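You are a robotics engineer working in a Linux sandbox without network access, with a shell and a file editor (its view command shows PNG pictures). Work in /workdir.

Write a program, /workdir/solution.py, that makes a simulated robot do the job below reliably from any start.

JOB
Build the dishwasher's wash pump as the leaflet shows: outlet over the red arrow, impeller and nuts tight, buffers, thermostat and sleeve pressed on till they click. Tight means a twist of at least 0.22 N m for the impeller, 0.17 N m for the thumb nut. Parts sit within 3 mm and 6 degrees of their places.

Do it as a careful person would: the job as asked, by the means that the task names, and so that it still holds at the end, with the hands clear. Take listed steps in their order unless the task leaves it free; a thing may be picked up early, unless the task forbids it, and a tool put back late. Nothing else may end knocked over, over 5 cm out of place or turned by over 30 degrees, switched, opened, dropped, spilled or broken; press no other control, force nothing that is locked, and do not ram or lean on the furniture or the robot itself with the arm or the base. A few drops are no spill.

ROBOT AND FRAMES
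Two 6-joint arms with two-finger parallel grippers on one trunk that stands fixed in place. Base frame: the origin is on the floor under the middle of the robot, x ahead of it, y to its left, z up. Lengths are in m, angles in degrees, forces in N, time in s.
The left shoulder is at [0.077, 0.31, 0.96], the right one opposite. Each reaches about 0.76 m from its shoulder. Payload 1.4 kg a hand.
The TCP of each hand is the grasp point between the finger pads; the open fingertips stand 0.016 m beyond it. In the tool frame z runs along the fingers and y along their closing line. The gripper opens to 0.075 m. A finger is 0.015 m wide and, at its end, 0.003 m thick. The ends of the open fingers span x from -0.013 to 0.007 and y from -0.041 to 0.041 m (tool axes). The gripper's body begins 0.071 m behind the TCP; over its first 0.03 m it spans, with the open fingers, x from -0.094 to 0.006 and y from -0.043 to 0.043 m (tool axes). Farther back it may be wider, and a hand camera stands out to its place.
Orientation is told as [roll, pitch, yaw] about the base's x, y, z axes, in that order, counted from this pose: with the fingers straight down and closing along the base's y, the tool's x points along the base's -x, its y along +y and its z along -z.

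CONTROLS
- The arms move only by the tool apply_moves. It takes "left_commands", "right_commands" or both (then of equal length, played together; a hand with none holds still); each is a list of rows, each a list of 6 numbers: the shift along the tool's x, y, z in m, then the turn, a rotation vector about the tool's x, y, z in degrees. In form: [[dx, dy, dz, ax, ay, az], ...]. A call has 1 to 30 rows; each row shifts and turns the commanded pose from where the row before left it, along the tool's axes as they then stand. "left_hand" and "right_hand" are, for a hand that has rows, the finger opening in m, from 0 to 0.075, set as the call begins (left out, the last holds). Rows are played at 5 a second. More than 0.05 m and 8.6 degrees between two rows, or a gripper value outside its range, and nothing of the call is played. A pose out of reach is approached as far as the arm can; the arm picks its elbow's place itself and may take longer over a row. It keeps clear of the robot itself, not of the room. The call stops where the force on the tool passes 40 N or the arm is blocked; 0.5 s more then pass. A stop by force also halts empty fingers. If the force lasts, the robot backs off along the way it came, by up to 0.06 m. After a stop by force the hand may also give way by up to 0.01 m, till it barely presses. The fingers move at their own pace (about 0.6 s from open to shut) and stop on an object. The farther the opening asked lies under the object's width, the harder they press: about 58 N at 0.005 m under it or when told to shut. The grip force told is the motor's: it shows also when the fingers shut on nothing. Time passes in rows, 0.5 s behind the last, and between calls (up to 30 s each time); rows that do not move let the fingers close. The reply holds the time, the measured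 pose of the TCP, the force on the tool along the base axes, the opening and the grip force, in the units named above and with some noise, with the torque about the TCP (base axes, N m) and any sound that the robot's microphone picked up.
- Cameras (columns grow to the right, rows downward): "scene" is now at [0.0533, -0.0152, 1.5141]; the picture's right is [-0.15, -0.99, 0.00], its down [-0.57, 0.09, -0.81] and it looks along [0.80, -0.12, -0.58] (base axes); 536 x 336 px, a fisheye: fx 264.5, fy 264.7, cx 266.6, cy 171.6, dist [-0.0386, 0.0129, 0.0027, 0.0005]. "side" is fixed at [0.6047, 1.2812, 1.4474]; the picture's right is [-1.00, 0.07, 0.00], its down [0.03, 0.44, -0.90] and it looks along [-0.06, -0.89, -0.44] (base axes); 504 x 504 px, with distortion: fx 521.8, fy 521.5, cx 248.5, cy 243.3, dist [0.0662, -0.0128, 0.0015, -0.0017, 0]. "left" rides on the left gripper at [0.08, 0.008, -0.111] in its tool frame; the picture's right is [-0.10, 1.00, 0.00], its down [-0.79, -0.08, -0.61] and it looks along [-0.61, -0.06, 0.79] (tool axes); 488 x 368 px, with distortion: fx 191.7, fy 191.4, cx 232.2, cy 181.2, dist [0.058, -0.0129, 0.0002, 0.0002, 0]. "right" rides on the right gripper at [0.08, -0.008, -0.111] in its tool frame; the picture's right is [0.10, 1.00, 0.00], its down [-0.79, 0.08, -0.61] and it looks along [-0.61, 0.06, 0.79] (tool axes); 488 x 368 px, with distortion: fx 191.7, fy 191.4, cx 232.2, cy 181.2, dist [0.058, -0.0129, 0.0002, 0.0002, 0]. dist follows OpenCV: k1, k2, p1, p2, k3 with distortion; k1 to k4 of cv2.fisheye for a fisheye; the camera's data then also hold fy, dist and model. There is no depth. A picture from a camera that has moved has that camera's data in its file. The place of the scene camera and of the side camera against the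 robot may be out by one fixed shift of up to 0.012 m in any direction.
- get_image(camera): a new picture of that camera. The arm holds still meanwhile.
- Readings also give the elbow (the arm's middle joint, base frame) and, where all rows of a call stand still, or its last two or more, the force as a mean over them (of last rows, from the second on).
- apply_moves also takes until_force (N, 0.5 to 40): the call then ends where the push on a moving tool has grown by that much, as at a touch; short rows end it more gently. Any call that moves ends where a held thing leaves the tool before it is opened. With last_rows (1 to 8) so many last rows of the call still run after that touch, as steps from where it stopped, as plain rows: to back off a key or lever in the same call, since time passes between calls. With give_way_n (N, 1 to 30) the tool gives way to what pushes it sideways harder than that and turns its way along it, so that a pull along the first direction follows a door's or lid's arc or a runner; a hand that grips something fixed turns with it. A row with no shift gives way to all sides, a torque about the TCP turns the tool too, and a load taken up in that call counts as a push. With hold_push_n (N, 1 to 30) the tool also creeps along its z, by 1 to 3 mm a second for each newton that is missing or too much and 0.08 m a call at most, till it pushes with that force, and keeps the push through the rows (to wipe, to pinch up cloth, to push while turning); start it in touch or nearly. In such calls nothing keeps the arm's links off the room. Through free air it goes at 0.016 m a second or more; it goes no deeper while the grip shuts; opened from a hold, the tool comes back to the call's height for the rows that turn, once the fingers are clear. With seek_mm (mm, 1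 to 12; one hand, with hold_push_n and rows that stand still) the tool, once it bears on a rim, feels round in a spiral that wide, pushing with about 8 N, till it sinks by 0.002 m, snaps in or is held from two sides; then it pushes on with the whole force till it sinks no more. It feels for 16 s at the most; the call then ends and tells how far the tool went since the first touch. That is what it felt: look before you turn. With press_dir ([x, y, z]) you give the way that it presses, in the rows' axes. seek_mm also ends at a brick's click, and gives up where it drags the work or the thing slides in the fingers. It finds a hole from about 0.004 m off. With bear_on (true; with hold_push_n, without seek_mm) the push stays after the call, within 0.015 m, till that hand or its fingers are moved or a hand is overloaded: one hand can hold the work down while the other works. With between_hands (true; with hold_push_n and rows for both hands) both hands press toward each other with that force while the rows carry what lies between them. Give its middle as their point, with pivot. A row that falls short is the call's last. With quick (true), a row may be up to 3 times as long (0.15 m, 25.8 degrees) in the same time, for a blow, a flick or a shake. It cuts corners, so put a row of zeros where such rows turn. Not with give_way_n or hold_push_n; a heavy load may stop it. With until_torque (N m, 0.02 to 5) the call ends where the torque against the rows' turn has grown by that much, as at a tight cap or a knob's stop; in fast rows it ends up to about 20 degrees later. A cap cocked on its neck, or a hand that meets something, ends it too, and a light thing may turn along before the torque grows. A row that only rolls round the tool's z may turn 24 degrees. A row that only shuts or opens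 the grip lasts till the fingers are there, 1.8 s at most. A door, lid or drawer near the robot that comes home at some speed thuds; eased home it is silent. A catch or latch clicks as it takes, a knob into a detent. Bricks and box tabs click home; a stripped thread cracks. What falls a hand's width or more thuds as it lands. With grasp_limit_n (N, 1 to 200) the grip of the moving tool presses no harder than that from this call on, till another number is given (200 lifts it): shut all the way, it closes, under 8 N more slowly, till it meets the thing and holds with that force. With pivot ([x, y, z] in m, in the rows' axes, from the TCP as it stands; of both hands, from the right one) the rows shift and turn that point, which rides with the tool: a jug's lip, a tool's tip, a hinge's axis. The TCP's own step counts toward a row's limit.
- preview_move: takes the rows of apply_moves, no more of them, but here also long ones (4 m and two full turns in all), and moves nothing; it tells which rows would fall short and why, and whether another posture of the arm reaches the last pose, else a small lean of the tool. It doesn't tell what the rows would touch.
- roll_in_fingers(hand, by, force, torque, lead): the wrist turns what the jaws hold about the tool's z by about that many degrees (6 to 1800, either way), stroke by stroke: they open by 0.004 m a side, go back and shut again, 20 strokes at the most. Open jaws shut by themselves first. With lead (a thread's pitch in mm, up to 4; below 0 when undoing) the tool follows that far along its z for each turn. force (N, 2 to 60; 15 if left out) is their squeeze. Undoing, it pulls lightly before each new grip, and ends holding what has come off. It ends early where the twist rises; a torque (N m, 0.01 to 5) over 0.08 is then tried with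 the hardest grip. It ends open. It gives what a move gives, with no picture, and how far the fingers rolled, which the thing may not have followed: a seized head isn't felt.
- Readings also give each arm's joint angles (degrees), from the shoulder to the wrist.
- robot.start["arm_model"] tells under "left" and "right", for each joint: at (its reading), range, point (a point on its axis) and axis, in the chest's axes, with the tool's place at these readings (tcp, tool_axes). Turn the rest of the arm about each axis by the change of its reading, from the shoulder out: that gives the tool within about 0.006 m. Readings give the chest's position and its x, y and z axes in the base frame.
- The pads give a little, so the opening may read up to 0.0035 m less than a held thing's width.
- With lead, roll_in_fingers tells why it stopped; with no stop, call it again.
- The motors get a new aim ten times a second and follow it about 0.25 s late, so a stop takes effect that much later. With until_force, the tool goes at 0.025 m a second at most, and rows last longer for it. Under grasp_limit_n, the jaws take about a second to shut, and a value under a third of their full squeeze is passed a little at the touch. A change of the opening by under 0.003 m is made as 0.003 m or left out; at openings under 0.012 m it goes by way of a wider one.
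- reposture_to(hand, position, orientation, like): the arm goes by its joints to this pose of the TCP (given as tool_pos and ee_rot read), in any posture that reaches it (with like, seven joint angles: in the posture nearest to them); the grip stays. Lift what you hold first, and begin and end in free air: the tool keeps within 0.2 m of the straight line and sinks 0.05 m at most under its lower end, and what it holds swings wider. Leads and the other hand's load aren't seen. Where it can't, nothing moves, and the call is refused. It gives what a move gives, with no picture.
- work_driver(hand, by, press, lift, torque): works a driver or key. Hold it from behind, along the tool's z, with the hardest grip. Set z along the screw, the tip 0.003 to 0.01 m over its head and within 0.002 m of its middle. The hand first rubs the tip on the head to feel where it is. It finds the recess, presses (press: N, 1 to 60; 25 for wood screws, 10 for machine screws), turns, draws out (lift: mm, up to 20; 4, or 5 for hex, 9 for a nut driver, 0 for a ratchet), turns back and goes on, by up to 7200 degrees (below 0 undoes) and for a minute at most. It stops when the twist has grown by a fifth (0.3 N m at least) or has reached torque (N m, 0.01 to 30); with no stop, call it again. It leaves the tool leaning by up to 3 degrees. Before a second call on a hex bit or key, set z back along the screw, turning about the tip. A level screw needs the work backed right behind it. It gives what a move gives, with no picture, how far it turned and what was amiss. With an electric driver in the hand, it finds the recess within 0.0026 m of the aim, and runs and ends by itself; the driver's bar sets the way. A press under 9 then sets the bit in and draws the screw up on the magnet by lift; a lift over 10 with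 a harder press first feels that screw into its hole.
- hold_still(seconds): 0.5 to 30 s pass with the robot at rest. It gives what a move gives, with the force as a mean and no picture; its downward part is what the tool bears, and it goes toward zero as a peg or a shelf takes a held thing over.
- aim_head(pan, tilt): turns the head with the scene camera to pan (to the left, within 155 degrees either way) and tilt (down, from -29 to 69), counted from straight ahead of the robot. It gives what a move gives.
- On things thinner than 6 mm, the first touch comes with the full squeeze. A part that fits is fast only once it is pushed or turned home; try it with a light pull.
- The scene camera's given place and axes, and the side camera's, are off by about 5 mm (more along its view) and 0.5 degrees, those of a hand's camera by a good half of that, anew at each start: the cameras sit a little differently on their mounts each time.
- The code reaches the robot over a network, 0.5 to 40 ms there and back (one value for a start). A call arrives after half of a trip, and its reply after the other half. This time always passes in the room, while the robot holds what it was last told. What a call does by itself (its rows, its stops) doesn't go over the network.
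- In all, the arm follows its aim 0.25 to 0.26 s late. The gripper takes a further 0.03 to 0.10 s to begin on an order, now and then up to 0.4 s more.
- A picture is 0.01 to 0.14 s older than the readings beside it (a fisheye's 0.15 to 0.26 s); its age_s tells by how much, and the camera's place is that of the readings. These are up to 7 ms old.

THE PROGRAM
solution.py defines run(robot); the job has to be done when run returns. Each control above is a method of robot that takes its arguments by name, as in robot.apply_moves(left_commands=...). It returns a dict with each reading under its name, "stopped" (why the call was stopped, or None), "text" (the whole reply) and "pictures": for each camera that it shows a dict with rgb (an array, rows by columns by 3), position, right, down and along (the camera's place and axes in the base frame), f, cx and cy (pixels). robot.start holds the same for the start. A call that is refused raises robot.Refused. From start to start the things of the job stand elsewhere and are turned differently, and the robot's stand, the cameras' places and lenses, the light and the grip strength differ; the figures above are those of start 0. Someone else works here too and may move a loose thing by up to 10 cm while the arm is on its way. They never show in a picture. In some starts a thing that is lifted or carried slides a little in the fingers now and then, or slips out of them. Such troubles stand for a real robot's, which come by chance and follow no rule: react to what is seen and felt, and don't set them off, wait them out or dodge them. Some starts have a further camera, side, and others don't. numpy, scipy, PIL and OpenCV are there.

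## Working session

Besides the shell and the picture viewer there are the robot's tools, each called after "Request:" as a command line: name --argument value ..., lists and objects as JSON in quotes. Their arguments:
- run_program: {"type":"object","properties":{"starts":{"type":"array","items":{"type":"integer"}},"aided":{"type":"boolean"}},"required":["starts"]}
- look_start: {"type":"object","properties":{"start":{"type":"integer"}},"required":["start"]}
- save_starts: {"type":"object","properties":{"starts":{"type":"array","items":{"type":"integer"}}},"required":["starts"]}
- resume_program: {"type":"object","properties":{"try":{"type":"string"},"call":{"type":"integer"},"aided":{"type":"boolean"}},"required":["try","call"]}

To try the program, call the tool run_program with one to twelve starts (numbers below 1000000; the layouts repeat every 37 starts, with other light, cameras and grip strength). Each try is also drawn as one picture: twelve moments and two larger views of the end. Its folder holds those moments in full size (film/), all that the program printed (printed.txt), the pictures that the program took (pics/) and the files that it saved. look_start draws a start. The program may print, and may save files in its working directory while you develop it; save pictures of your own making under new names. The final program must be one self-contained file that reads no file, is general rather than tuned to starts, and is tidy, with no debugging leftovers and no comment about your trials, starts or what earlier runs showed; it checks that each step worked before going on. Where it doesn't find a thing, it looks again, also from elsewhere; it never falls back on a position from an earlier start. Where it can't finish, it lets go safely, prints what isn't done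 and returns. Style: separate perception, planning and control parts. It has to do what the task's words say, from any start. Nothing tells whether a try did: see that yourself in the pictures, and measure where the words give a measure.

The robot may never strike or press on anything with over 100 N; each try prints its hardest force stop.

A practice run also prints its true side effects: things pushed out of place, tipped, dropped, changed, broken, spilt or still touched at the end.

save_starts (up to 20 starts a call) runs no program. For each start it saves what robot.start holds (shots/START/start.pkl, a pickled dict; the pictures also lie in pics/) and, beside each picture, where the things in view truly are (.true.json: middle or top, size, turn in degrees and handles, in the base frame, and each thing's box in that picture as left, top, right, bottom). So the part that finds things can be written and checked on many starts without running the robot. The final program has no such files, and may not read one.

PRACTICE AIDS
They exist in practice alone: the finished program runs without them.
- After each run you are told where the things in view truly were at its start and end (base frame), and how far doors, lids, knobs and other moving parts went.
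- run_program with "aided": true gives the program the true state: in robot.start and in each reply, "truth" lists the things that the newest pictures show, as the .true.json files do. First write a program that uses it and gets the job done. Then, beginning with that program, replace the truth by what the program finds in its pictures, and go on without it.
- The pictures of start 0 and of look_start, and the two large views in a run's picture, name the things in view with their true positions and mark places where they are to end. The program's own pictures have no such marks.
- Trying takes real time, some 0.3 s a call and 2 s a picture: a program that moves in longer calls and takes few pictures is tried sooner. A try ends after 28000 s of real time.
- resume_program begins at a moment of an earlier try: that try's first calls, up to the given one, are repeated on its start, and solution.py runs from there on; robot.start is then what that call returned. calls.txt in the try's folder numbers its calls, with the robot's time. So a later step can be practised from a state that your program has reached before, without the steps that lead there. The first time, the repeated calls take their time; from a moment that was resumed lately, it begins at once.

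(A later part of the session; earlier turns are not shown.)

```bash
cd /workdir && wc -l src/*.py && cat src/j_job.py
```

```text
   238 src/a_geometry.py
   303 src/b_models.py
   252 src/c_world.py
   268 src/d_vision.py
    49 src/dev.py
   323 src/e_find.py
   585 src/f_plan.py
   168 src/g_control.py
   208 src/h_moves.py
   462 src/i_skills.py
   378 src/j_job.py
    61 src/xlib.py
  3295 total
# =============================================================================================
# The job
# =============================================================================================

# A step of the leaflet: the part, what it sits on and where, the heights over that place at
# which it is threaded and at which it is clear of everything, and how it is made fast.
Step = namedtuple('Step', 'part base place gate clear fixing', defaults=(0., None))
NUTS = [Step('nut', 'motor', (*stud, 118), 10.1, fixing='thread') for stud in STUDS]
STEPS = [Step('buffer', 'motor', (*pin, BASE_TOP), 12.3, fixing='click') for pin in PINS] + [
    Step('capacitor', 'motor', (*CUP, BASE_TOP), 20.8),
    Step('slinger', 'motor', (0, 0, 52), 50.7),
    Step('seal plate', 'motor', (0, 0, 62), 66.1),
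    Step('seal seat', 'motor', (0, 0, 66.5), 36.2),
    Step('spring seal', 'motor', (0, 0, 78.5), 24.2, fixing='push'),
    Step('impeller', 'motor', (0, 0, 92.5), 10.2, fixing='thread'),
    Step('gasket', 'seal plate', (0, 0, 4.5), 9., 44., 'stretch'),
    Step('heater tube', 'seal plate', (0, 0, 4.5), 9.5, 44.),
    Step('guide ring', 'heater tube', (0, 0, 22.5), 21.),
    Step('housing', 'motor', (0, 0, 70.5), 17.6, 58.),
    *NUTS,
    Step('thermostat', 'housing', (*SOCKET, 52), 9.1, fixing='click'),
    Step('sleeve', 'housing', (0, 0, 47), 27., fixing='click'),
    Step('clamp ring', 'sleeve', (0, 0, 3.5), 36.1),
]
# Where the fingertips press on a part that has to go further down, and how far apart they are.
Poke = namedtuple('Poke', 'height opening radius', defaults=(0., 0.))
POKES = {'buffer': Poke(19.6), 'thermostat': Poke(27), 'sleeve': Poke(3.5, 38.5),
         'slinger': Poke(3, 16.5), 'gasket': Poke(4, radius=43.7)}
ATTEMPTS = 20
WORK_PLACE = (390., 0, TABLE_HEIGHT)  # where both arms reach the motor well
MAT = np.array([(-115., -40, 0), (0, 40, 0)])  # the motor's places on its mat, in the bench's frame


class Job(Builder):
    """The steps of the leaflet, each checked, and tried again where it has not worked."""

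    def __init__(self, robot):
        super().__init__(robot)
        self.fitted, self.hemmed_in = [], set()
        self.tight = {}  # for each part that is screwed tight, by how much it turned last time

    def loose(self, name):
        return [part for part in self.world.found() if part.name == name and part not in self.fitted]

    def set_up(self):
        """Finds everything, and draws the motor nearer if the arms would hardly reach it."""
        world = self.world
        self.find_bench()
        self.survey(lambda: all(part.parent is not None for part in world.parts))
        place = np.clip(transform(inverse(world.pose(world.bench)), WORK_PLACE), *MAT)
        first, seen = world.motor.local, True
        for _ in range(7):
            try:
                if not seen:
                    self.leave_motor()
                    self.find_motor()
                note('motor at', world.place(world.motor), spin_between(first, world.motor.local) / DEG)
                plan = self.planner.drawing(place, spin_between(first, world.motor.local))
                if plan is None:
                    return
                seen = self.pick(plan.side, world.motor, plan.grip)
                if seen:
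                    self.drag(plan.side, transform(world.pose(world.bench), plan.seat.local[:3, 3]))
                    self.leave_motor()
                    seen = self.look(plan.side, world.motor).get(world.motor, 0) > SEEN
            except Trouble as trouble:
                note('TROUBLE', trouble)
                seen = False
        self.leave_motor()
        self.find_motor()

    def leave_motor(self):
        """Lets go of the motor if a hand holds it, and takes the hands up."""
        world, motor = self.world, self.world.motor
        for side in SIGN:
            if self.held(side) is motor:
                self.let_go(side, motor, Seat(world.bench, pose()))
                world.constrain(motor, world.bench, pose(), [2, 3, 4], spread(0, .05, .02, 0)[2:5])
                world.loosen(motor, spread(2, 0, 0, 5))
            self.rise(side)

    def rise(self, side):
        """Takes a hand up off whatever it is near."""
        if Obstacles(self.world).gap(self.tool(side), *self.planner.body(side)) < 20:
            self.lift(side, 60)

    def seat_for(self, step):
        base = next(thing for thing in [self.world.motor] + self.fitted if thing.name == step.base)
        return Seat(base, pose(step.place), step.gate, max(step.gate, step.clear),
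                    -90 * DEG * (step.fixing == 'thread'), (step.gate + 2) * (step.fixing == 'stretch'),
                    FIRM_PUSH * (step.fixing in ('click', 'push')))

    def choose(self, name, seat):
        """The next move toward having a part of this kind on its seat: a thing and the plan for it.
        The part may have to be righted, or go by way of a free place, or have a neighbour moved."""
        world, planner = self.world, self.planner
        things = sorted(self.loose(name), key=lambda thing: (
            thing.fallen, round(tilt_of(thing.local) / .3), norm(world.place(thing)[:2])))
        for thing in things:
            doubtful = thing.fallen and name in TIPPED or thing.strayed and thing.shape.radius < 30
            if thing.parent is world.bench and thing.letdowns > 4:
                world.disbelieve(thing)
            elif thing.parent is world.bench and doubtful:
                self.examine(thing)
            if thing.parent is None:
                raise Trouble('the %s is not where it seemed to be' % name)
            if name in TIPPED and is_tipped(thing.local):
                plan = planner.righting(thing)
            else:
                plan = planner.transfer(thing, world.pose(thing), seat) or planner.detour(thing, seat)
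            if plan:
                return thing, plan
        for thing in things:
            if thing not in self.hemmed_in:
                self.hemmed_in.add(thing)
                thing.strayed = True
                raise Trouble('no hand can bring the %s to its place' % name)
        for move in filter(None, map(planner.clearing, things)):
            return move
        for thing, plan in zip(things, map(planner.rescue, things)):
            if plan:
                return thing, plan
        if things:
            for thing in things:
                world.disbelieve(thing)
            raise Trouble('no hand can take up the %s' % name)
        for part in world.parts:
            part.fallen |= part.parent is None
        raise Lost('the %s is not to be found' % name)

    def seat_to_suit(self, side, thing, seat):
        """The turn of a seat that suits the way in which a part sits in the hand."""
        chosen = self.planner.placing(side, thing.name, inverse(thing.local), seat, Obstacles(self.world))[1]
        tool = raised(self.tool_over(thing, seat, seat.drop), 2.5)
        if chosen is None and (self.planner.margin(side, [tool]) < 1 or Obstacles(self.world).gap(
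                tool, gripper_pieces(opening_for(HOLDS[thing.name], 4))) < .5):
            raise Trouble('the %s sits badly in the fingers' % thing.name)
        return chosen or seat

    def fetch(self, name, seat):
        """Takes up a part; returns the hand, the part and the turn of the seat that suits the grip."""
        world = self.world
        for side in SIGN:
            thing = self.held(side)
            if thing and thing.name == name:
                return side, thing, self.seat_to_suit(side, thing, seat)
            if thing:
                self.put_away(side, thing)
        for _ in range(7):
            self.survey(lambda: self.loose(name))
            thing, plan = self.choose(name, seat)
            side, height = plan.side, 35 if thing.parent is world.bench else seat.clear + 15
            note('plan', name, side, plan.score, plan.seat.base.name, 'lean', tilt_of(-plan.grip) / DEG)
            if not self.pick(side, thing, plan.grip):
                self.rise(side)
                self.look(side, thing, seek=True)
                continue
            self.take_up(side, thing, height)
            note('in hand', difference(thing.local, inverse(plan.grip))[:3], difference(thing.local, inverse(plan.grip))[3:] / DEG)
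            if plan.seat.base is world.bench:
                self.put_down(side, thing, plan.seat)
            elif rows_between(thing.local, inverse(plan.grip)) < .4:
                return side, thing, plan.seat
            else:
                return side, thing, self.seat_to_suit(side, thing, plan.seat)
        raise Trouble('the %s could not be taken up' % name)

    def put_away(self, side, thing):
        """Sets a held part down at a free place, or where it came from, as gently as the hand can."""
        world, planner = self.world, self.planner
        spots, grip = planner.places_near_arm(side, thing, 10), inverse(thing.local)
        opening = min(world.hands[side].opening + 10, FULL_OPENING)
        if thing in self.origins:
            spots.append(transform(world.pose(world.bench) @ self.origins[thing], thing.shape.middle))
            spots[-1][2] = world.support_height(spots[-1])
        for _, release in releases(thing.name, grip, opening, rest_tilts(thing.name))[:4]:
            seat = planner.setting_down(side, grip, opening, release, spots, Obstacles(world))[1]
            if seat:
                return self.put_down(side, thing, seat)
        raise Trouble('there is no place to set the %s down' % thing.name)

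    def still_holds(self, side, thing):
        hand = self.world.hands[side]
        if hand.opening < hand.width - 3:
            return False
        self.world.loosen(thing, SLIDE)
        return self.look(side, thing).get(thing, 0) > GONE * .7 or not HOLDS[thing.name].nip

    def recover(self, trouble, seat):
        """Empties the hands and takes them up, so that the step can be tried again. A part that
        only seemed to have slipped stays in the hand."""
        world, dropped = self.world, []
        if isinstance(trouble, Crowded):
            self.planner.arm_gap = min(self.planner.arm_gap + 10, ARM_GAP + 20)
            for side in [side for side in SIGN if not self.held(side)]:
                with contextlib.suppress(Trouble):
                    self.rise(side)
                    self.park(side)
        for side in SIGN:
            thing = self.held(side)
            if thing and self.threaded(thing, seat):
                self.rig.ease(side)
                self.let_go(side, thing, seat)
                world.loosen(thing, spread(0, 1 + .5 * max(self.height(thing, seat), 0), 0, 0))
            elif thing and not self.still_holds(side, thing):
                dropped.append((thing, world.place(thing)))
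                world.lose(thing)
            elif thing and isinstance(trouble, Slipped):
                return
            elif thing:
                self.rise(side)
                self.put_away(side, thing)
            self.rise(side)
        for thing, site in dropped:
            self.search(thing, site, seat)
        self.find_motor()

    def deliver(self, side, thing, seat):
        """Brings a held part over its seat; returns the turn of the seat that it is over."""
        for count in range(3):
            arrived, motor_shows = self.bring(side, thing, seat)
            if not motor_shows and not count:
                self.find_motor()
            elif arrived:
                return seat
            seat = self.seat_to_suit(side, thing, seat)
        raise Trouble('the %s does not get over its place' % thing.name)

    def spots_on(self, thing):
        """Points to press on, with headings for the hand. A ring is pressed where it is highest."""
        height, _, radius = POKES[thing.name]
        if not radius:
            return [(Z * height, heading, 0) for heading in HEADINGS]
        there, points = self.world.pose(thing), ring(radius, height, 24)
        return [(point, bearing(there[:3, :3] @ (point * (1, 1, 0))) + way * 90 * DEG, 2 * there[2, :3] @ point)
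                for point in points for way in (1, -1)]

    def drive_home(self, side, thing, seat, fixing, attempt):
        """Takes a held part the rest of its way, makes it fast, and lets go of it."""
        foot = thing.local[:3, 3]
        if fixing == 'stretch':
            self.align(side, thing, seat)
        else:
            if not self.threaded(thing, seat):
                self.thread(side, thing, seat)
            self.run_down(side, thing, seat, loose=fixing is None)
        if fixing == 'thread':
            self.tight[thing] = self.screw(side, thing, seat)
        elif fixing == 'click' and tilt_of(-self.tool(side)) < 50 * DEG and not HOLDS[thing.name].aside:
            self.press(side, foot, FIRM_PUSH)
        elif fixing == 'push':
            self.press(side, foot, FIRM_PUSH, self.height(thing, seat) - 2)
        elif fixing != 'stretch':
            stuck = 3.7 < self.height(thing, seat) < 9
            self.press(side, foot, min(3.5 + 6 * attempt + 12 * stuck, 16))
        self.let_go(side, thing, seat)
        self.world.loosen(thing, spread(0, 1 + .5 * max(self.height(thing, seat), 0), 0, 0))

    def sits_well(self, side, thing, seat, leeway):
        """Takes the hand away and looks whether a part is on its seat."""
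        merit = 0
        for height in (25, max(35, thing.shape.height - 10)):
            self.lift(side, height)
            merit = max(merit, self.watch(thing))
        for camera in (side, OTHER[side]):
            if merit < GONE:
                merit = self.inspect(camera, thing, 200.)
        if merit < GONE or self.height(thing, seat) < -5:
            self.search(thing, self.world.place(thing), seat)
            if thing.parent is not seat.base:
                return False
        twist = self.offset(thing, seat)[0]
        note('RESULT', thing.name, 'merit', merit, -twist[:3], twist[3:] / DEG, 'z', self.world.relative(thing, self.world.motor)[2, 3], true_of(thing))
        height, rocking = -twist[2], norm(twist[3:]) * thing.shape.radius
        return max(norm(twist[:2]) - 1, height, -height - 3, rocking + min(height, 0)) < leeway

    def attempt(self, step, seat, count, clicked):
        """Does what is still missing of a step; returns the hand that worked and the part."""
        world = self.world
        thing = next((part for part in self.loose(step.part) if self.threaded(part, seat)), None)
        if thing is None:
            side, thing, seat = self.fetch(step.part, seat)
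            self.drive_home(side, thing, self.deliver(side, thing, seat), step.fixing, 0)
        elif step.part in POKES and not (step.part in ('buffer', 'thermostat') and count % 2):
            most = FIRM_PUSH if step.fixing == 'click' and not clicked else min(6 + 4 * count, 22)
            side = self.poke(thing, self.spots_on(thing), POKES[step.part].opening, most)
        else:
            plan = self.planner.transfer(thing, world.pose(thing), seat)
            if plan is None:
                raise Trouble('the %s cannot be taken hold of again' % step.part)
            side = plan.side
            if self.pick(side, thing, plan.grip):
                self.drive_home(side, thing, seat, step.fixing, count)
        return side, thing

    def think_again(self, step, seat, losses):
        """A part that is nowhere on the bench may be on its seat, or at a place that was ruled out."""
        for part in [part for part in self.world.parts if part.name == step.part and part.parent is None][:1]:
            self.search(part, transform(self.world.pose(seat.base), seat.local[:3, 3]), seat)
            if losses > 1:
                part.mirages.clear()

    def carry_out(self, step):
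        world, seat, clicks = self.world, self.seat_for(step), self.rig.clicks
        self.planner.arm_gap, trouble, losses = ARM_GAP, None, 0
        for part in [part for part in self.fitted if part.name == step.part and self.threaded(part, seat)]:
            self.fitted.remove(part)
            self.tight.pop(part, None)
        for count in range(ATTEMPTS):
            try:
                if trouble:
                    self.recover(trouble, seat)
                if isinstance(trouble, Lost):
                    self.think_again(step, seat, losses)
                trouble, clicks = None, min(clicks, self.rig.clicks)
                side, thing = self.attempt(step, seat, count, self.rig.clicks > clicks)
                fast = {'click': self.rig.clicks > clicks, 'thread': thing in self.tight}.get(step.fixing, True)
                if self.sits_well(side, thing, seat, 4 if step.fixing in ('click', 'thread') else 2.4) and fast:
                    self.fitted.append(thing)
                    world.loosen(world.motor, spread(.2, 0, 0, .1))
                    return
            except Trouble as new_trouble:
                note('TROUBLE', new_trouble)
                trouble, losses = new_trouble, losses + isinstance(new_trouble, Lost)
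                if losses > 3:
                    break
        raise Trouble(str(trouble or 'the %s does not get home' % step.part))

    def go_over_nuts(self):
        """Tightening a nut may ease the others: goes round till two in a row are found tight."""
        in_a_row = 0
        for step in 2 * NUTS:
            self.carry_out(step)
            note('SLACK', self.tight[self.fitted[-1]] / DEG)
            in_a_row = in_a_row + 1 if self.tight[self.fitted[-1]] < 90 * DEG else 0
            if in_a_row == 2:
                break

    def withdraw(self, seat):
        """Lets go of what is held, as safely as can be, and parks both hands."""
        for _ in range(3):
            with contextlib.suppress(Trouble):
                return self.recover(None, seat)
        for side in SIGN:
            with contextlib.suppress(Trouble):
                if self.held(side):
                    self.let_down(side, self.held(side))
                self.rise(side)
                self.park(side)

    def let_down(self, side, thing):
        """Lowers a held thing onto whatever is under it, and lets go."""
        world = self.world
        there = world.set_over(thing, world.pose(thing), transform(world.pose(thing), thing.shape.middle))
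        seat = Seat(world.bench, inverse(world.pose(world.bench)) @ there)
        with contextlib.suppress(Trouble):
            self.sink(side, thing, seat, -1, 6, 3)
        self.rig.ease(side)
        self.let_go(side, thing, seat)


def run(robot):
    job, left = Job(robot), list(STEPS)
    try:
        job.set_up()
        while left:
            job.carry_out(left[0])
            if left[0] is NUTS[-1]:
                job.go_over_nuts()
            left.pop(0)
        job.go_both({side: job.parking(side) for side in SIGN})
        print('The pump is assembled.')
    except Exception as trouble:
        print('Stopped:', trouble)
        print('Not done:', ', '.join(step.part for step in left) or 'parking the hands')
        job.withdraw(job.seat_for((left or STEPS)[0]))
```

```bash
cd /workdir && grep -n "slab_outline\|TRAY_OUTLINE\|class Line\|^Line" -r src/*.py; sed -n '/^def slab_outline/,/^def [a-z_]*(/p' src/b_models.py | head -80
```

```text
src/b_models.py:9:Line = namedtuple('Line', 'start end facing', defaults=(None,))
src/b_models.py:127:def slab_outline(half, bottom, top, corner):
src/b_models.py:141:TRAY_OUTLINE = slab_outline(TRAY_HALF, 0, TRAY_RIM, 12)
src/b_models.py:143:               for line in slab_outline(np.subtract(TRAY_HALF, inset), TRAY_RIM - 3, TRAY_RIM + .5, 0)]
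src/b_models.py:156:    'left tray': Shape([Tube(0, 20, TRAY_FLOOR, 12, '', 94.5, -72.5)], TRAY_OUTLINE, 1, ridges=TRAY_RIDGES),
src/b_models.py:157:    'right tray': Shape([Tube(4, 7, TRAY_FLOOR, 14, '', *HOLDER)], TRAY_OUTLINE, 1, ridges=TRAY_RIDGES),
src/b_models.py:164:        slab_outline(BASE_HALF, 0, BASE_TOP, 4)
def slab_outline(half, bottom, top, corner):
    """The outline of a flat rectangular thing: the foot of near sides, the top of far ones."""
    lines = []
    for outward, along in ((X, Y), (-X, Y), (Y, X), (-Y, X)):
        middle, reach = outward * (*half, 0), along * (*half, 0) - along * corner
        lines += [Line(middle - reach + Z * z, middle + reach + Z * z, outward * way)
                  for z, way in ((bottom, 1), (top, -1))]
    return lines


TABLE_HEIGHT = 740.
TRAY_FLOOR, TRAY_RIM = 4., 10.7
TRAYS = {'left tray': (-6.5, 290.5, 0), 'right tray': (-6.5, -291., 0)}  # in the bench's frame
TRAY_HALF = (157.5, 129.)
TRAY_OUTLINE = slab_outline(TRAY_HALF, 0, TRAY_RIM, 12)
TRAY_RIDGES = [line for inset in (0, 2, 4)
               for line in slab_outline(np.subtract(TRAY_HALF, inset), TRAY_RIM - 3, TRAY_RIM + .5, 0)]
HOLDER = (-45.5, 31.)  # the thermostat's stand on the right tray
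TABLE_FRONT, TABLE_SIDE = -205., 570.
LEAFLET_FOOT, LEAFLET_SIDE, LEAFLET_TOP = 165., 340., 280.

STUDS = [tuple(p[:2]) for p in polar(56., np.array([0, 120, 240]) * DEG)]
PINS = [(-52., -85.7), (-52., 85.7)]
CUP, SOCKET = (40.2, 81.9), (-34., 0.)
ARROW = [(46.5, -56.7, 8.3), (53.3, -91.8, 8.3), (26.5, -68.3, 8.3)]
BASE_HALF, BASE_TOP = (80., 110.), 8.3
OUTLET = pose(Z * 29, rotation(Z * -60.5 * DEG) @ rotation(Y * 90 * DEG))

SHAPES = {
    'left tray': Shape([Tube(0, 20, TRAY_FLOOR, 12, '', 94.5, -72.5)], TRAY_OUTLINE, 1, ridges=TRAY_RIDGES),
    'right tray': Shape([Tube(4, 7, TRAY_FLOOR, 14, '', *HOLDER)], TRAY_OUTLINE, 1, ridges=TRAY_RIDGES),
    'motor': Shape(
        [Tube(38.2, 45, 48, 62, 'TtS'), Tube(0, 43, 8, 51), Tube(0, 4, 51, 102.7, 'TS'),
         Tube(15.6, 17, BASE_TOP, 29.1, 'TtBS', *CUP)]
        + [Tube(0, 3.9, BASE_TOP, 20.6, 'TBS', *pin) for pin in PINS]
        + [Tube(0, 9.5, 47.6, 51.7, 'T', *stud) for stud in STUDS]
        + [Tube(0, 2.47, 51.7, 128.1, 'TS', *stud) for stud in STUDS],
        slab_outline(BASE_HALF, 0, BASE_TOP, 4)
        + [Line(ARROW[k - 1], ARROW[k]) for k in range(3)], folds=1),
    'buffer': Shape([Tube(4.2, 11, 0, 1, 'Bb'), Tube(4.2, 11.7, 1, 5.5, 'TBS'), Tube(0, 11, 5.5, 12.7),
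                     Tube(0, 11.2, 12.7, 16.5, 'TS'), Tube(0, 10, 16.5, 19.6, 'TS')]),
    'capacitor': Shape([Tube(0, 14, 0, 51.8, 'TBS'), Tube(0, 14, 31.8, 44, 'TB'),
                        Tube(0, 11.9, 51, 51.9, 'T'), Tube(0, 5, 52, 60)]),
    'slinger': Shape([Tube(4.5, 12, 0, 3, 'TBb'), Tube(4.5, 7.5, 3, 9, 'TtS')]),
    'seal plate': Shape(
        [Tube(5.1, 46.1, 0, 4.6, 'TtB'), Tube(37, 40, 4.5, 13.1, 'TtB'), Tube(38, 39, 13.1, 14),
         Tube(11, 14.9, 4.5, 10.2, 'Tt')]
        + [Tube(3.2, 9.55, 0, 4.45, 'TtB', *stud) for stud in STUDS], folds=3),
    'seal seat': Shape([Tube(4.9, 10.5, 0, 8.2, 'TBbS'), Tube(4.9, 10.2, 8.2, 12.2, 'TtS')]),
    'spring seal': Shape([Tube(4.5, 11.5, 10.8, 14.2, 'TtBS'), Tube(4.5, 9.7, 0, 4, 'BbS'),
                          Tube(4.5, 10.2, 4, 10.8), Tube(4.5, 11.2, 5, 9.8)]),
    'impeller': Shape([Tube(4.3, 26, 0, 4.2, 'TB'), Tube(15, 26, 13.9, 17.2, 'TtB'),
                       Tube(15, 22, 4.2, 13.9)]),
    'gasket': Shape([Tube(40.3, 45.5, 1.8, 2.2, 'Tt'), Tube(41.2, 44.7, 0, 4)]),
    'heater tube': Shape([Tube(32, 36, 0, 27.8, 'TtBS')]),
    'guide ring': Shape([Tube(28, 30.9, 0, 5.4, 'B'), Tube(28, 36, 5.4, 8.4, 'TB'),
                         Tube(28, 31.05, 8.4, 20.2, 'Tt')]),
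    'housing': Shape(
        [Tube(0, 45.7, 0, 43.3, 'BS'), Tube(0, 46.05, 43.3, 47, 'T'), Tube(12.05, 14.5, 47, 74, 'TtBS'),
         Tube(4.95, 6.9, 47, 61.1, 'tBS', *SOCKET)]
        + [Tube(3.4, 9.4, 40, 47.7, 'TtB', *stud) for stud in STUDS],
        folds=1, limbs=[(OUTLET, Shape([Tube(0, 13.1, 46, 76.8, 'TS')]))]),
    'nut': Shape([Tube(3.1, 12, 5, 14, 'TtBS'), Tube(3.1, 6.9, 0, 5, 'BbS')]),
    'sleeve': Shape([Tube(15.7, 23, 0, 3.5, 'TBb'), Tube(15.7, 18.9, 3.5, 39.6, 'TtS')]),
    'thermostat': Shape([Tube(0, 3.95, 0, 9, 'BS'), Tube(0, 7, 9, 25.6, 'TBS'), Tube(0, 4.5, 25.6, 27)]),
    'clamp ring': Shape([Tube(20, 22, 0, 11.9, 'TtBS')]),
}

# A ring of points on a part with its colour, and by how much (log) its brightness may vary.
Patch = namedtuple('Patch', 'radius height colour gloss', defaults=(.3,))
WHITE, GREY, BLACK, STEEL = (215, 203, 188), (112, 106, 106), (28, 26, 23), (138, 127, 113)
BRASS, CREAM, BLUE, NAVY = (150, 105, 36), (225, 205, 148), (45, 90, 155), (55, 76, 120)
PAINT = {
    'buffer': [Patch(5, 19.5, GREY)],
    'capacitor': [Patch(12.8, 52, WHITE), Patch(9, 52, (60, 55, 55), .45)],
    'slinger': [Patch(9.3, 3, BLACK, .4)],
    'seal plate': [Patch(25, 4.5, WHITE)],
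    'seal seat': [Patch(7.2, 12, (238, 228, 218), .2)],
    'spring seal': [Patch(8, 14, STEEL, .35)],
    'impeller': [Patch(20, 17, CREAM)],
```

```bash
cd /workdir && cat src/d_vision.py && sed -n 1,126p src/b_models.py
```

```text
# =============================================================================================
# Perception: fitting the models to pictures
# =============================================================================================

EDGE_SPACING = 2.5  # pixels between sample points
EDGE_CONTRAST = 9.  # colour step per pixel at which an edge counts half
DIRECTIONS = 8
SEEN = .42  # least quality of a fit that is believed
GONE = .27  # merit under which a thing that should show is taken to be elsewhere
# Where a hand's camera shows its own gripper, whose redness and blueness tell the colour cast.
GRIPPER_PIXELS, GRIPPER_TINT = np.s_[-60:-15, 200:285], (.07, -.07)
Samples = namedtuple('Samples', 'thing points tangents plainness')


def tone(rgb):
    """Brightness, redness and blueness, as logarithms."""
    return np.log(rgb + 12) @ np.float32([[1 / 3, 1, 0], [1 / 3, -1, -1], [1 / 3, 0, 1]])


def likeness(tones, patch, shade=0.):
    """How well tones agree with a patch's colour, from 0 to 1; it may lie in so deep a shade."""
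    wanted, grain = tone(np.float32(patch.colour)), 1 / np.mean(patch.colour)
    leeway = np.float32([patch.gloss, .045 + grain, .065 + grain]) + np.float32([0, .2, .22]) * abs(wanted)
    miss = tones - wanted
    miss[..., 0] -= np.clip(miss[..., 0], -shade, 0)
    return 1 / (1 + np.square(np.sum(np.square(miss / leeway), axis=-1) / 6))


class View:
    """A picture with its lens, prepared for edge search."""

    def __init__(self, picture, camera):
        self.camera, self.rgb = camera, picture['rgb'].astype(np.float32)
        self.focal = np.array([picture['f'], picture.get('fy', picture['f'])])
        self.centre = np.array([picture['cx'], picture['cy']])
        self.fisheye = picture.get('model') == 'fisheye'
        self.lens = picture.get('dist', np.zeros(5))
        self.size = np.array(self.rgb.shape[1::-1])
        self.tones, self.responses = tone(self.rgb), {}
        if isinstance(camera.parent, Hand):
            self.tones[..., 1:] -= np.median(self.tones[GRIPPER_PIXELS], axis=(0, 1))[1:] - GRIPPER_TINT
        brightness, softness = cv2.GaussianBlur(self.rgb.mean(axis=2), (0, 0), 1.5), self.softness()
        self.contrast = EDGE_CONTRAST * (.35 + brightness / 170) / softness
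        self.vagueness = 1 + .7 * np.clip(softness - .95, 0, .5)

    def softness(self, extra=1.5):
        """Width of the picture's edges in pixels, from how little a further blur flattens them."""
        grey = self.rgb.mean(axis=2)
        sharp, soft = (np.hypot(cv2.Sobel(image, -1, 1, 0), cv2.Sobel(image, -1, 0, 1))
                       for image in (grey, cv2.GaussianBlur(grey, (0, 0), extra)))
        crests = (soft > np.percentile(soft, 93)) & (sharp >= cv2.blur(sharp, (3, 3)) * 1.04)
        ratio = np.clip(np.median(soft[crests] / sharp[crests]), .4, .85)
        return extra * ratio / np.sqrt(1 - ratio ** 2)

    def project(self, points):
        """Pixels of points given in the camera's frame."""
        x, y, z = np.moveaxis(points, -1, 0)
        k = self.lens
        if self.fisheye:
            r = np.hypot(x, y) + 1e-9
            angle = np.arctan2(r, z)
            scale = angle * np.polyval([k[3], k[2], k[1], k[0], 1], angle ** 2) / r
            return np.stack([x * scale, y * scale], -1) * self.focal + self.centre
        a, b = x / np.maximum(z, 1), y / np.maximum(z, 1)
        r2 = np.minimum(a * a + b * b, 4)
        scale = np.polyval([k[4], k[1], k[0], 1], r2) + 2 * k[2] * b + 2 * k[3] * a
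        plane = np.stack([a * scale + k[3] * r2, b * scale + k[2] * r2], -1)
        return plane * self.focal + self.centre

    def contains(self, pixels, border=4):
        return np.all((pixels > border) & (pixels < self.size - 1 - border), axis=-1)

    def read(self, image, pixels, blend=cv2.INTER_LINEAR):
        return cv2.remap(image, pixels.astype(np.float32), None, blend,
                         borderMode=cv2.BORDER_REPLICATE)

    def likeness(self, patch):
        if patch not in self.responses:
            self.responses[patch] = likeness(self.tones, patch)
        return self.responses[patch]

    def response(self, blur):
        """How much each pixel looks like an edge, for each direction of its normal."""
        if blur not in self.responses and blur:
            kernel = np.ones((int(blur) * 2 - 1,) * 2, np.uint8)
            self.responses[blur] = np.array([
                cv2.GaussianBlur(cv2.dilate(layer, kernel), (0, 0), blur * .6)
                for layer in self.response(0)])
        elif blur not in self.responses:
            du, dv = (cv2.Sobel(self.rgb, cv2.CV_32F, a, 1 - a) / 8 for a in (1, 0))
            angles = np.arange(DIRECTIONS) * np.pi / DIRECTIONS
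            steps = np.array([norm(du * np.float32(np.cos(a)) + dv * np.float32(np.sin(a)))
                              for a in angles])
            steps = np.maximum(steps - np.roll(steps, DIRECTIONS // 2, axis=0), 0)
            around = cv2.GaussianBlur(steps.max(axis=0), (0, 0), 2.5)
            self.responses[0] = steps / (steps + (self.contrast + around) * .6)
        return self.responses[blur]

    def edge_score(self, pixels, normals, blur):
        """Summed edge response for each of several placings of the same sample points."""
        layer = np.round(bearing(normals.T).T / np.pi * DIRECTIONS).astype(int) % DIRECTIONS
        pixels = np.clip(pixels, 0, self.size - 1) + layer[..., None] * (0, self.size[1])
        return self.read(self.response(blur).reshape(-1, self.size[0]), pixels).sum(axis=1)

    def nearest_edges(self, pixels, normals, width):
        """Distance along each normal to the likeliest edge, and how far to trust it."""
        reach = int(2 * width + 1) + .5
        steps = np.arange(-reach, reach + .1, .5)
        across = pixels[:, None] + steps[:, None] * normals[:, None]
        along = (normals[:, ::-1] * (1, -1))[:, None]
        profile = sum(self.read(self.rgb, across + s * along, cv2.INTER_CUBIC) for s in (-1, 0, 1))
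        slope = norm(profile[:, 2:] - profile[:, :-2]) / 3
        before, here, after, steps = slope[:, :-2], slope[:, 1:-1], slope[:, 2:], steps[2:-2]
        contrast = self.read(self.contrast, pixels[None])[0]
        merit = ((here >= before) & (here > after)) * here / (here + 2 * contrast[:, None])
        merit = merit * np.exp(-.5 * (steps / width) ** 2)
        best = np.arange(len(pixels)), merit.argmax(axis=1)
        a, b, c = before[best], here[best], after[best]
        offsets = steps[best[1]] + .5 * np.clip(.5 * (a - c) / (a - 2 * b + c - 1e-9), -1, 1)
        strength = (merit[best] > 0) * b ** 2 / (b ** 2 + contrast ** 2)
        return offsets, strength / (1 + (offsets / (.8 * width)) ** 2) ** 2


class Fitter:
    """Moves the world's estimate till the models' edges lie on those of one picture."""

    def __init__(self, world, view):
        self.world, self.view = world, view
        self.random = np.random.default_rng(0)

    def hidden(self, points, eye, ignore=None):
        """Which of the points (in the room) are behind a thing, a gripper or the robot's deck?"""
        world = self.world
        result = DECK.hides(points, eye, 0)
        centre = points.mean(axis=0)
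        sight, extent = centre - eye, norm(points - centre).max()
        for thing in world.found():
            if thing is not ignore:
                local = inverse(world.pose(thing))
                middle = transform(world.pose(thing), thing.shape.middle) - eye
                miss = norm(middle - sight * np.clip(middle @ sight / (sight @ sight), 0, 1))
                if miss < extent + np.hypot(thing.shape.radius, thing.shape.height / 2):
                    result |= thing.shape.hides(transform(local, points), transform(local, eye))
        for hand in world.hands.values():
            tool = inverse(world.pose(hand))
            own = self.view.camera.parent is hand
            for hull, shift in gripper_pieces(hand.opening, with_camera=not own):
                local = shift @ tool
                result |= hull.hides(transform(local, points), transform(local, eye), .8)
        return result

    def sample(self, things):
        """The edge points of these things that should be in the picture."""
        world, view = self.world, self.view
        eye, found = world.place(view.camera), []
        for thing in things:
            here = world.pose(thing)
            own_eye = transform(inverse(here), eye)
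            points, tangents = thing.shape.edges(own_eye, EDGE_SPACING / view.focal[0])
            seen = transform(world.relative(thing, view.camera), points)
            keep = view.contains(view.project(seen)) & (seen[:, 2] > .45 * norm(seen))
            if keep.any() and thing.name != 'fingers':
                keep[keep] = ~self.hidden(transform(here, points[keep]), eye)
            if keep.sum() >= 8:
                points, tangents, plainness = points[keep], tangents[keep], np.ones(keep.sum())
                if thing.name in DULL:
                    plainness[~thing.shape.on_outline(points, tangents, own_eye)] = DULL[thing.name]
                found.append(Samples(thing, points, tangents, plainness))
        return found

    def linearise(self, samples, state):
        """Pixels and normals of the samples, and their change with each thing's own twist."""
        known, result = {}, []
        camera, camera_slope = self.view.camera.locate(state, known)
        for thing, points, tangents, _ in samples:
            here, slope = thing.locate(state, known)
            points = transform(here, points)
            centre = points.mean(axis=0)
            seen = transform(inverse(camera), points)
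            pixels, *shifted = self.view.project(seen + np.r_[[0 * X], camera[:3, :3] * .1][:, None])
            flow = np.stack(shifted, -1) * 10 - pixels[..., None] * 10
            along = np.einsum('nij,nj->ni', flow, tangents @ here[:3, :3].T)
            normals = along[:, ::-1] * (-1, 1) / (norm(along)[:, None] + 1e-9)
            flow = np.concatenate([flow, np.cross((points - centre)[:, None], flow)], axis=2)
            result.append((pixels, normals, flow, twist_at(centre) @ (slope - camera_slope),
                           self.model_error(thing, points - centre, centre - camera[:3, 3])))
        return result

    def model_error(self, thing, offsets, sight):
        """Covariance of the twist by which even a perfect fit of a thing may be off. The depth
        is worst for a part between the camera's own fingers, which hide its sides."""
        pixel = norm(sight) / self.view.focal[0]
        size, direction = np.sqrt(np.mean(norm(offsets) ** 2)), sight / norm(sight)
        gripped = thing.name in PAINT and thing.parent is self.view.camera.parent
        depth = (.08 + .08 * pixel) / size * norm(sight) * (3 if gripped else 1)
        error = np.diag(np.repeat([(.05 + .1 * pixel) ** 2, ((.1 + .15 * pixel) / size) ** 2], 3))
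        error[:3, :3] += np.outer(direction, direction) * depth ** 2
        return error

    def search(self, samples):
        """The likeliest state within the uncertainty, found without gradients."""
        world, view = self.world, self.view
        pixels, normals, flows, slopes, _ = zip(*self.linearise(samples, world.state))
        slope = np.vstack(slopes)
        shared = world.covariance @ slope.T
        values, vectors = np.linalg.eigh(slope @ shared)
        values, vectors = values[values > 1e-12], vectors[:, values > 1e-12]
        root = vectors * np.sqrt(values)
        flow = np.concatenate([f @ root[6 * k:6 * k + 6] for k, f in enumerate(flows)])
        every = max(1, len(flow) // 250)
        pixels, normals = np.concatenate(pixels)[::every], np.concatenate(normals)[::every]
        flow = flow[::every].reshape(2 * len(pixels), -1)
        _, sizes, modes = np.linalg.svd(flow, full_matrices=False)
        sizes = sizes / np.sqrt(len(pixels))
        if sizes[0] < .6:
            return world.state
        modes, sizes = modes[sizes > .3][:8], sizes[sizes > .3][:8]
        flow = (flow @ modes.T).T.astype(np.float32)

        def best_of(tries, blur, count):
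            moved = pixels + (tries.astype(np.float32) @ flow).reshape(len(tries), -1, 2)
            score = view.edge_score(moved, normals, blur) * every - .5 * norm(tries) ** 2
            return tries[np.argsort(-score)[:count]]

        blur = next((b for b in (1, 2, 3) if np.prod(np.maximum(2.5 * sizes / b, 1)) < 3000), 5)
        count = int(np.clip(np.prod(np.maximum(3 * sizes / blur, 1)), 60, 5000))
        tries = self.random.normal(size=(count, len(sizes))) * np.minimum(sizes / blur, 1.25)
        tries = best_of(np.r_[tries, 0 * tries[:1]], blur, 16)
        for blur, step in [(b, b) for b in (5, 3, 3, 2, 2, 1, 1) if b <= blur] + [(0, .6), (0, .35)]:
            noise = self.random.normal(size=(len(tries), 20, len(sizes)))
            noise[:, 0] = 0
            near = tries[:, None] + noise * np.minimum(.7 * step / sizes, .7)
            tries = best_of(near.reshape(-1, len(sizes)), blur, 12)
        return world.state + shared @ (vectors / np.sqrt(values)) @ (tries[0] @ modes)

    def fit(self, things):
        """Updates the world; returns the quality (0 to 1) of each thing that is in view."""
        world = self.world
        samples = self.sample(things)
        if not samples:
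            return {}
        prior, state = world.state, self.search(samples)
        if state is not prior:
            world.state, world.known = state, {}
            samples = self.sample(things) or samples
            world.state, world.known = prior, {}
        for width in (1.6, 1.3, 1.1, 1., 1.):
            size = 6 * len(samples)
            information, pull, slopes, quality = np.zeros((size, size)), np.zeros(size), [], {}
            for k, (pixels, normals, flow, slope, error) in enumerate(self.linearise(samples, state)):
                offsets, weights = self.view.nearest_edges(
                    pixels, normals, width * ROUNDED.get(samples[k].thing.name, 1) * self.view.vagueness)
                quality[samples[k].thing] = mean = np.average(weights, weights=samples[k].plainness)
                weights *= np.clip((mean - SEEN) / .12 + .7, 0, 1) / .4 ** 2
                rows = np.einsum('ni,nij->nj', normals, flow)
                block, own = rows.T @ (rows * weights[:, None]), slice(6 * k, 6 * k + 6)
                damping = np.linalg.inv(np.eye(6) + block @ error)
                information[own, own] = damping @ block
                pull[own] = damping @ rows.T @ (weights * offsets)
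                slopes.append(slope)
            slope = np.vstack(slopes)
            shared = world.covariance @ slope.T
            gain = shared @ np.linalg.inv(np.eye(size) + information @ slope @ shared)
            state = prior + gain @ (pull + information @ slope @ (state - prior))
        world.correct(state, world.covariance - gain @ information @ shared.T)
        return quality


# =============================================================================================
# Models of the parts, the bench and the robot
# =============================================================================================

BEVEL = .2
# Edges that the cameras look for: T, t top outer and inner, B, b bottom, S side outline.
Tube = namedtuple('Tube', 'inner outer bottom top edges x y', defaults=('', 0., 0.))
# A line counts only from the side that `facing` points to, if that is given.
Line = namedtuple('Line', 'start end facing', defaults=(None,))


class Shape:
    """A rigid thing made of upright tubes and straight lines, standing on its own z = 0."""

    def __init__(self, tubes, lines=(), folds=0, limbs=(), ridges=()):
        self.tubes, self.lines = list(tubes), list(lines)
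        self.ridges = list(ridges)  # lines that are in the way, but aren't looked for
        self.limbs = limbs  # further shapes, each with its pose in this one
        self.folds = folds  # looks alike this many times in a full turn; 0 if it is round
        self.solids = np.array([t[:4] + t[5:] for t in self.tubes], float).reshape(-1, 6)
        self.cloud = self._surface_points()
        self.height = self.cloud[:, 2].max()
        self.radius = norm(self.cloud[:, :2]).max()
        self.middle = Z * self.height / 2

    def _surface_points(self, step=4.):
        points = []
        for t in self.tubes:
            angles = np.linspace(0, 2 * np.pi, int(2 * np.pi * t.outer / step) + 5, endpoint=False)
            levels = np.linspace(t.top, t.bottom, int((t.top - t.bottom) / (2 * step)) + 2)
            rings = [(t.outer, z) for z in levels]
            rings += [(r, t.top) for r in np.arange(t.inner, t.outer - 1, 2 * step)]
            points += [polar(r, angles, z) + (t.x, t.y, 0) for r, z in rings]
        for line in self.lines + self.ridges:
            count = int(norm(np.subtract(line.end, line.start)) / step) + 2
            points.append(np.linspace(line.start, line.end, count))
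        return np.concatenate(points + [transform(at, limb.cloud) for at, limb in self.limbs])

    def edges(self, eye, step):
        """Points and tangents along the edges as seen from the eye, `step` radians apart."""
        points, tangents = [np.empty((0, 3))], [np.empty((0, 3))]

        def add_line(start, end):
            start, along = np.array(start, float), np.subtract(end, start)
            sight = start + along / 2 - eye
            count = int(np.clip(norm(np.cross(along, sight)) / (sight @ sight) / step, 1, 60))
            points.append(start + np.outer((np.arange(count) + .5) / count, along))
            tangents.append(np.tile(along / norm(along), (count, 1)))

        for t in self.tubes:
            centre = np.array([t.x, t.y, 0.])
            for mark, radius, z in (('T', t.outer, t.top - BEVEL), ('t', t.inner, t.top - BEVEL),
                                    ('B', t.outer, t.bottom + BEVEL), ('b', t.inner, t.bottom + BEVEL)):
                if mark in t.edges:
                    count = np.clip(5.5 * radius / norm(centre + Z * z - eye) / step, 8, 120)
                    angles = np.linspace(0, 2 * np.pi, int(count), endpoint=False)
                    points.append(polar(radius, angles, z) + centre)
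                    tangents.append(polar(1, angles + np.pi / 2))
            if 'S' in t.edges and norm((eye - centre)[:2]) > t.outer:
                spread = np.arccos(t.outer / norm((eye - centre)[:2]))
                for foot in polar(t.outer, bearing(eye - centre) + np.array([-spread, spread])):
                    add_line(centre + foot + Z * t.bottom, centre + foot + Z * t.top)
        for line in self.lines:
            if line.facing is None or (eye - line.start) @ line.facing > 0:
                add_line(line.start, line.end)
        for at, limb in self.limbs:
            own_points, own_tangents = limb.edges(transform(np.linalg.inv(at), eye), step)
            points.append(transform(at, own_points))
            tangents.append(own_tangents @ at[:3, :3].T)
        return np.concatenate(points), np.concatenate(tangents)

    def on_outline(self, points, tangents, eye):
        """Which edge points have something else than this shape on one side, seen from the eye?"""
        rays = points - eye
        across = np.cross(rays, tangents)
        across *= 1.2 / (norm(across)[:, None] + 1e-9)
        return ~np.all([self.hides(eye + 2 * (rays + way * across), eye) for way in (1, -1)], axis=0)

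    def hides(self, points, eye, skin=.35):
        """Which of the points does this shape hide from the eye?"""
        inner, outer, bottom, top, x, y = self.solids.T
        ray = eye - points
        rise = np.where(abs(ray[:, 2:]) < 1e-6, 1e-6, ray[:, 2:])
        low, high = (bottom + skin - points[:, 2:]) / rise, (top - skin - points[:, 2:]) / rise
        enter, leave = np.maximum(np.minimum(low, high), 0), np.minimum(np.maximum(low, high), 1)
        dx, dy = points[:, :1] - x, points[:, 1:2] - y
        a = ray[:, :1] ** 2 + ray[:, 1:2] ** 2 + 1e-9
        b, c = dx * ray[:, :1] + dy * ray[:, 1:2], dx ** 2 + dy ** 2
        nearest, first, last = ((a * s + 2 * b) * s + c for s in
                                (np.minimum(np.maximum(-b / a, enter), leave), enter, leave))
        bore = np.where(inner > 0, (inner + skin) ** 2, -1)
        hidden = np.any((leave > enter) & (nearest < (outer - skin) ** 2)
                        & (np.maximum(first, last) > bore), axis=1)
        for at, limb in self.limbs:
            back = np.linalg.inv(at)
            hidden |= limb.hides(transform(back, points), transform(back, eye))
        return hidden

    def squashed(self, direction, ratio):
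        return Shape([], limbs=[(pose(axes=np.eye(3) - (1 - ratio) * np.outer(direction, direction)), self)])


class Hull:
    """A convex piece of the robot."""

    def __init__(self, corners):
        self.corners = np.array(corners, float)
        planes = np.unique(ConvexHull(self.corners).equations.round(5), axis=0)
        self.normals, self.offsets = planes[:, :3], planes[:, 3]

    def distance(self, points):
        return np.max(points @ self.normals.T + self.offsets, axis=1)

    def hides(self, points, eye, skin):
        start = points @ self.normals.T + self.offsets - skin
        end = self.normals @ eye + self.offsets - skin
        crossing = start / np.where(abs(start - end) < 1e-9, 1e-9, start - end)
        enter = np.max(np.where(start > 0, np.where(end < 0, crossing, 2), 0), axis=1)
        leave = np.min(np.where((start <= 0) & (end > 0), crossing, 1), axis=1)
        return enter < leave


def box(xs, ys, zs):
    return Hull(list(itertools.product(xs, ys, zs)))
```

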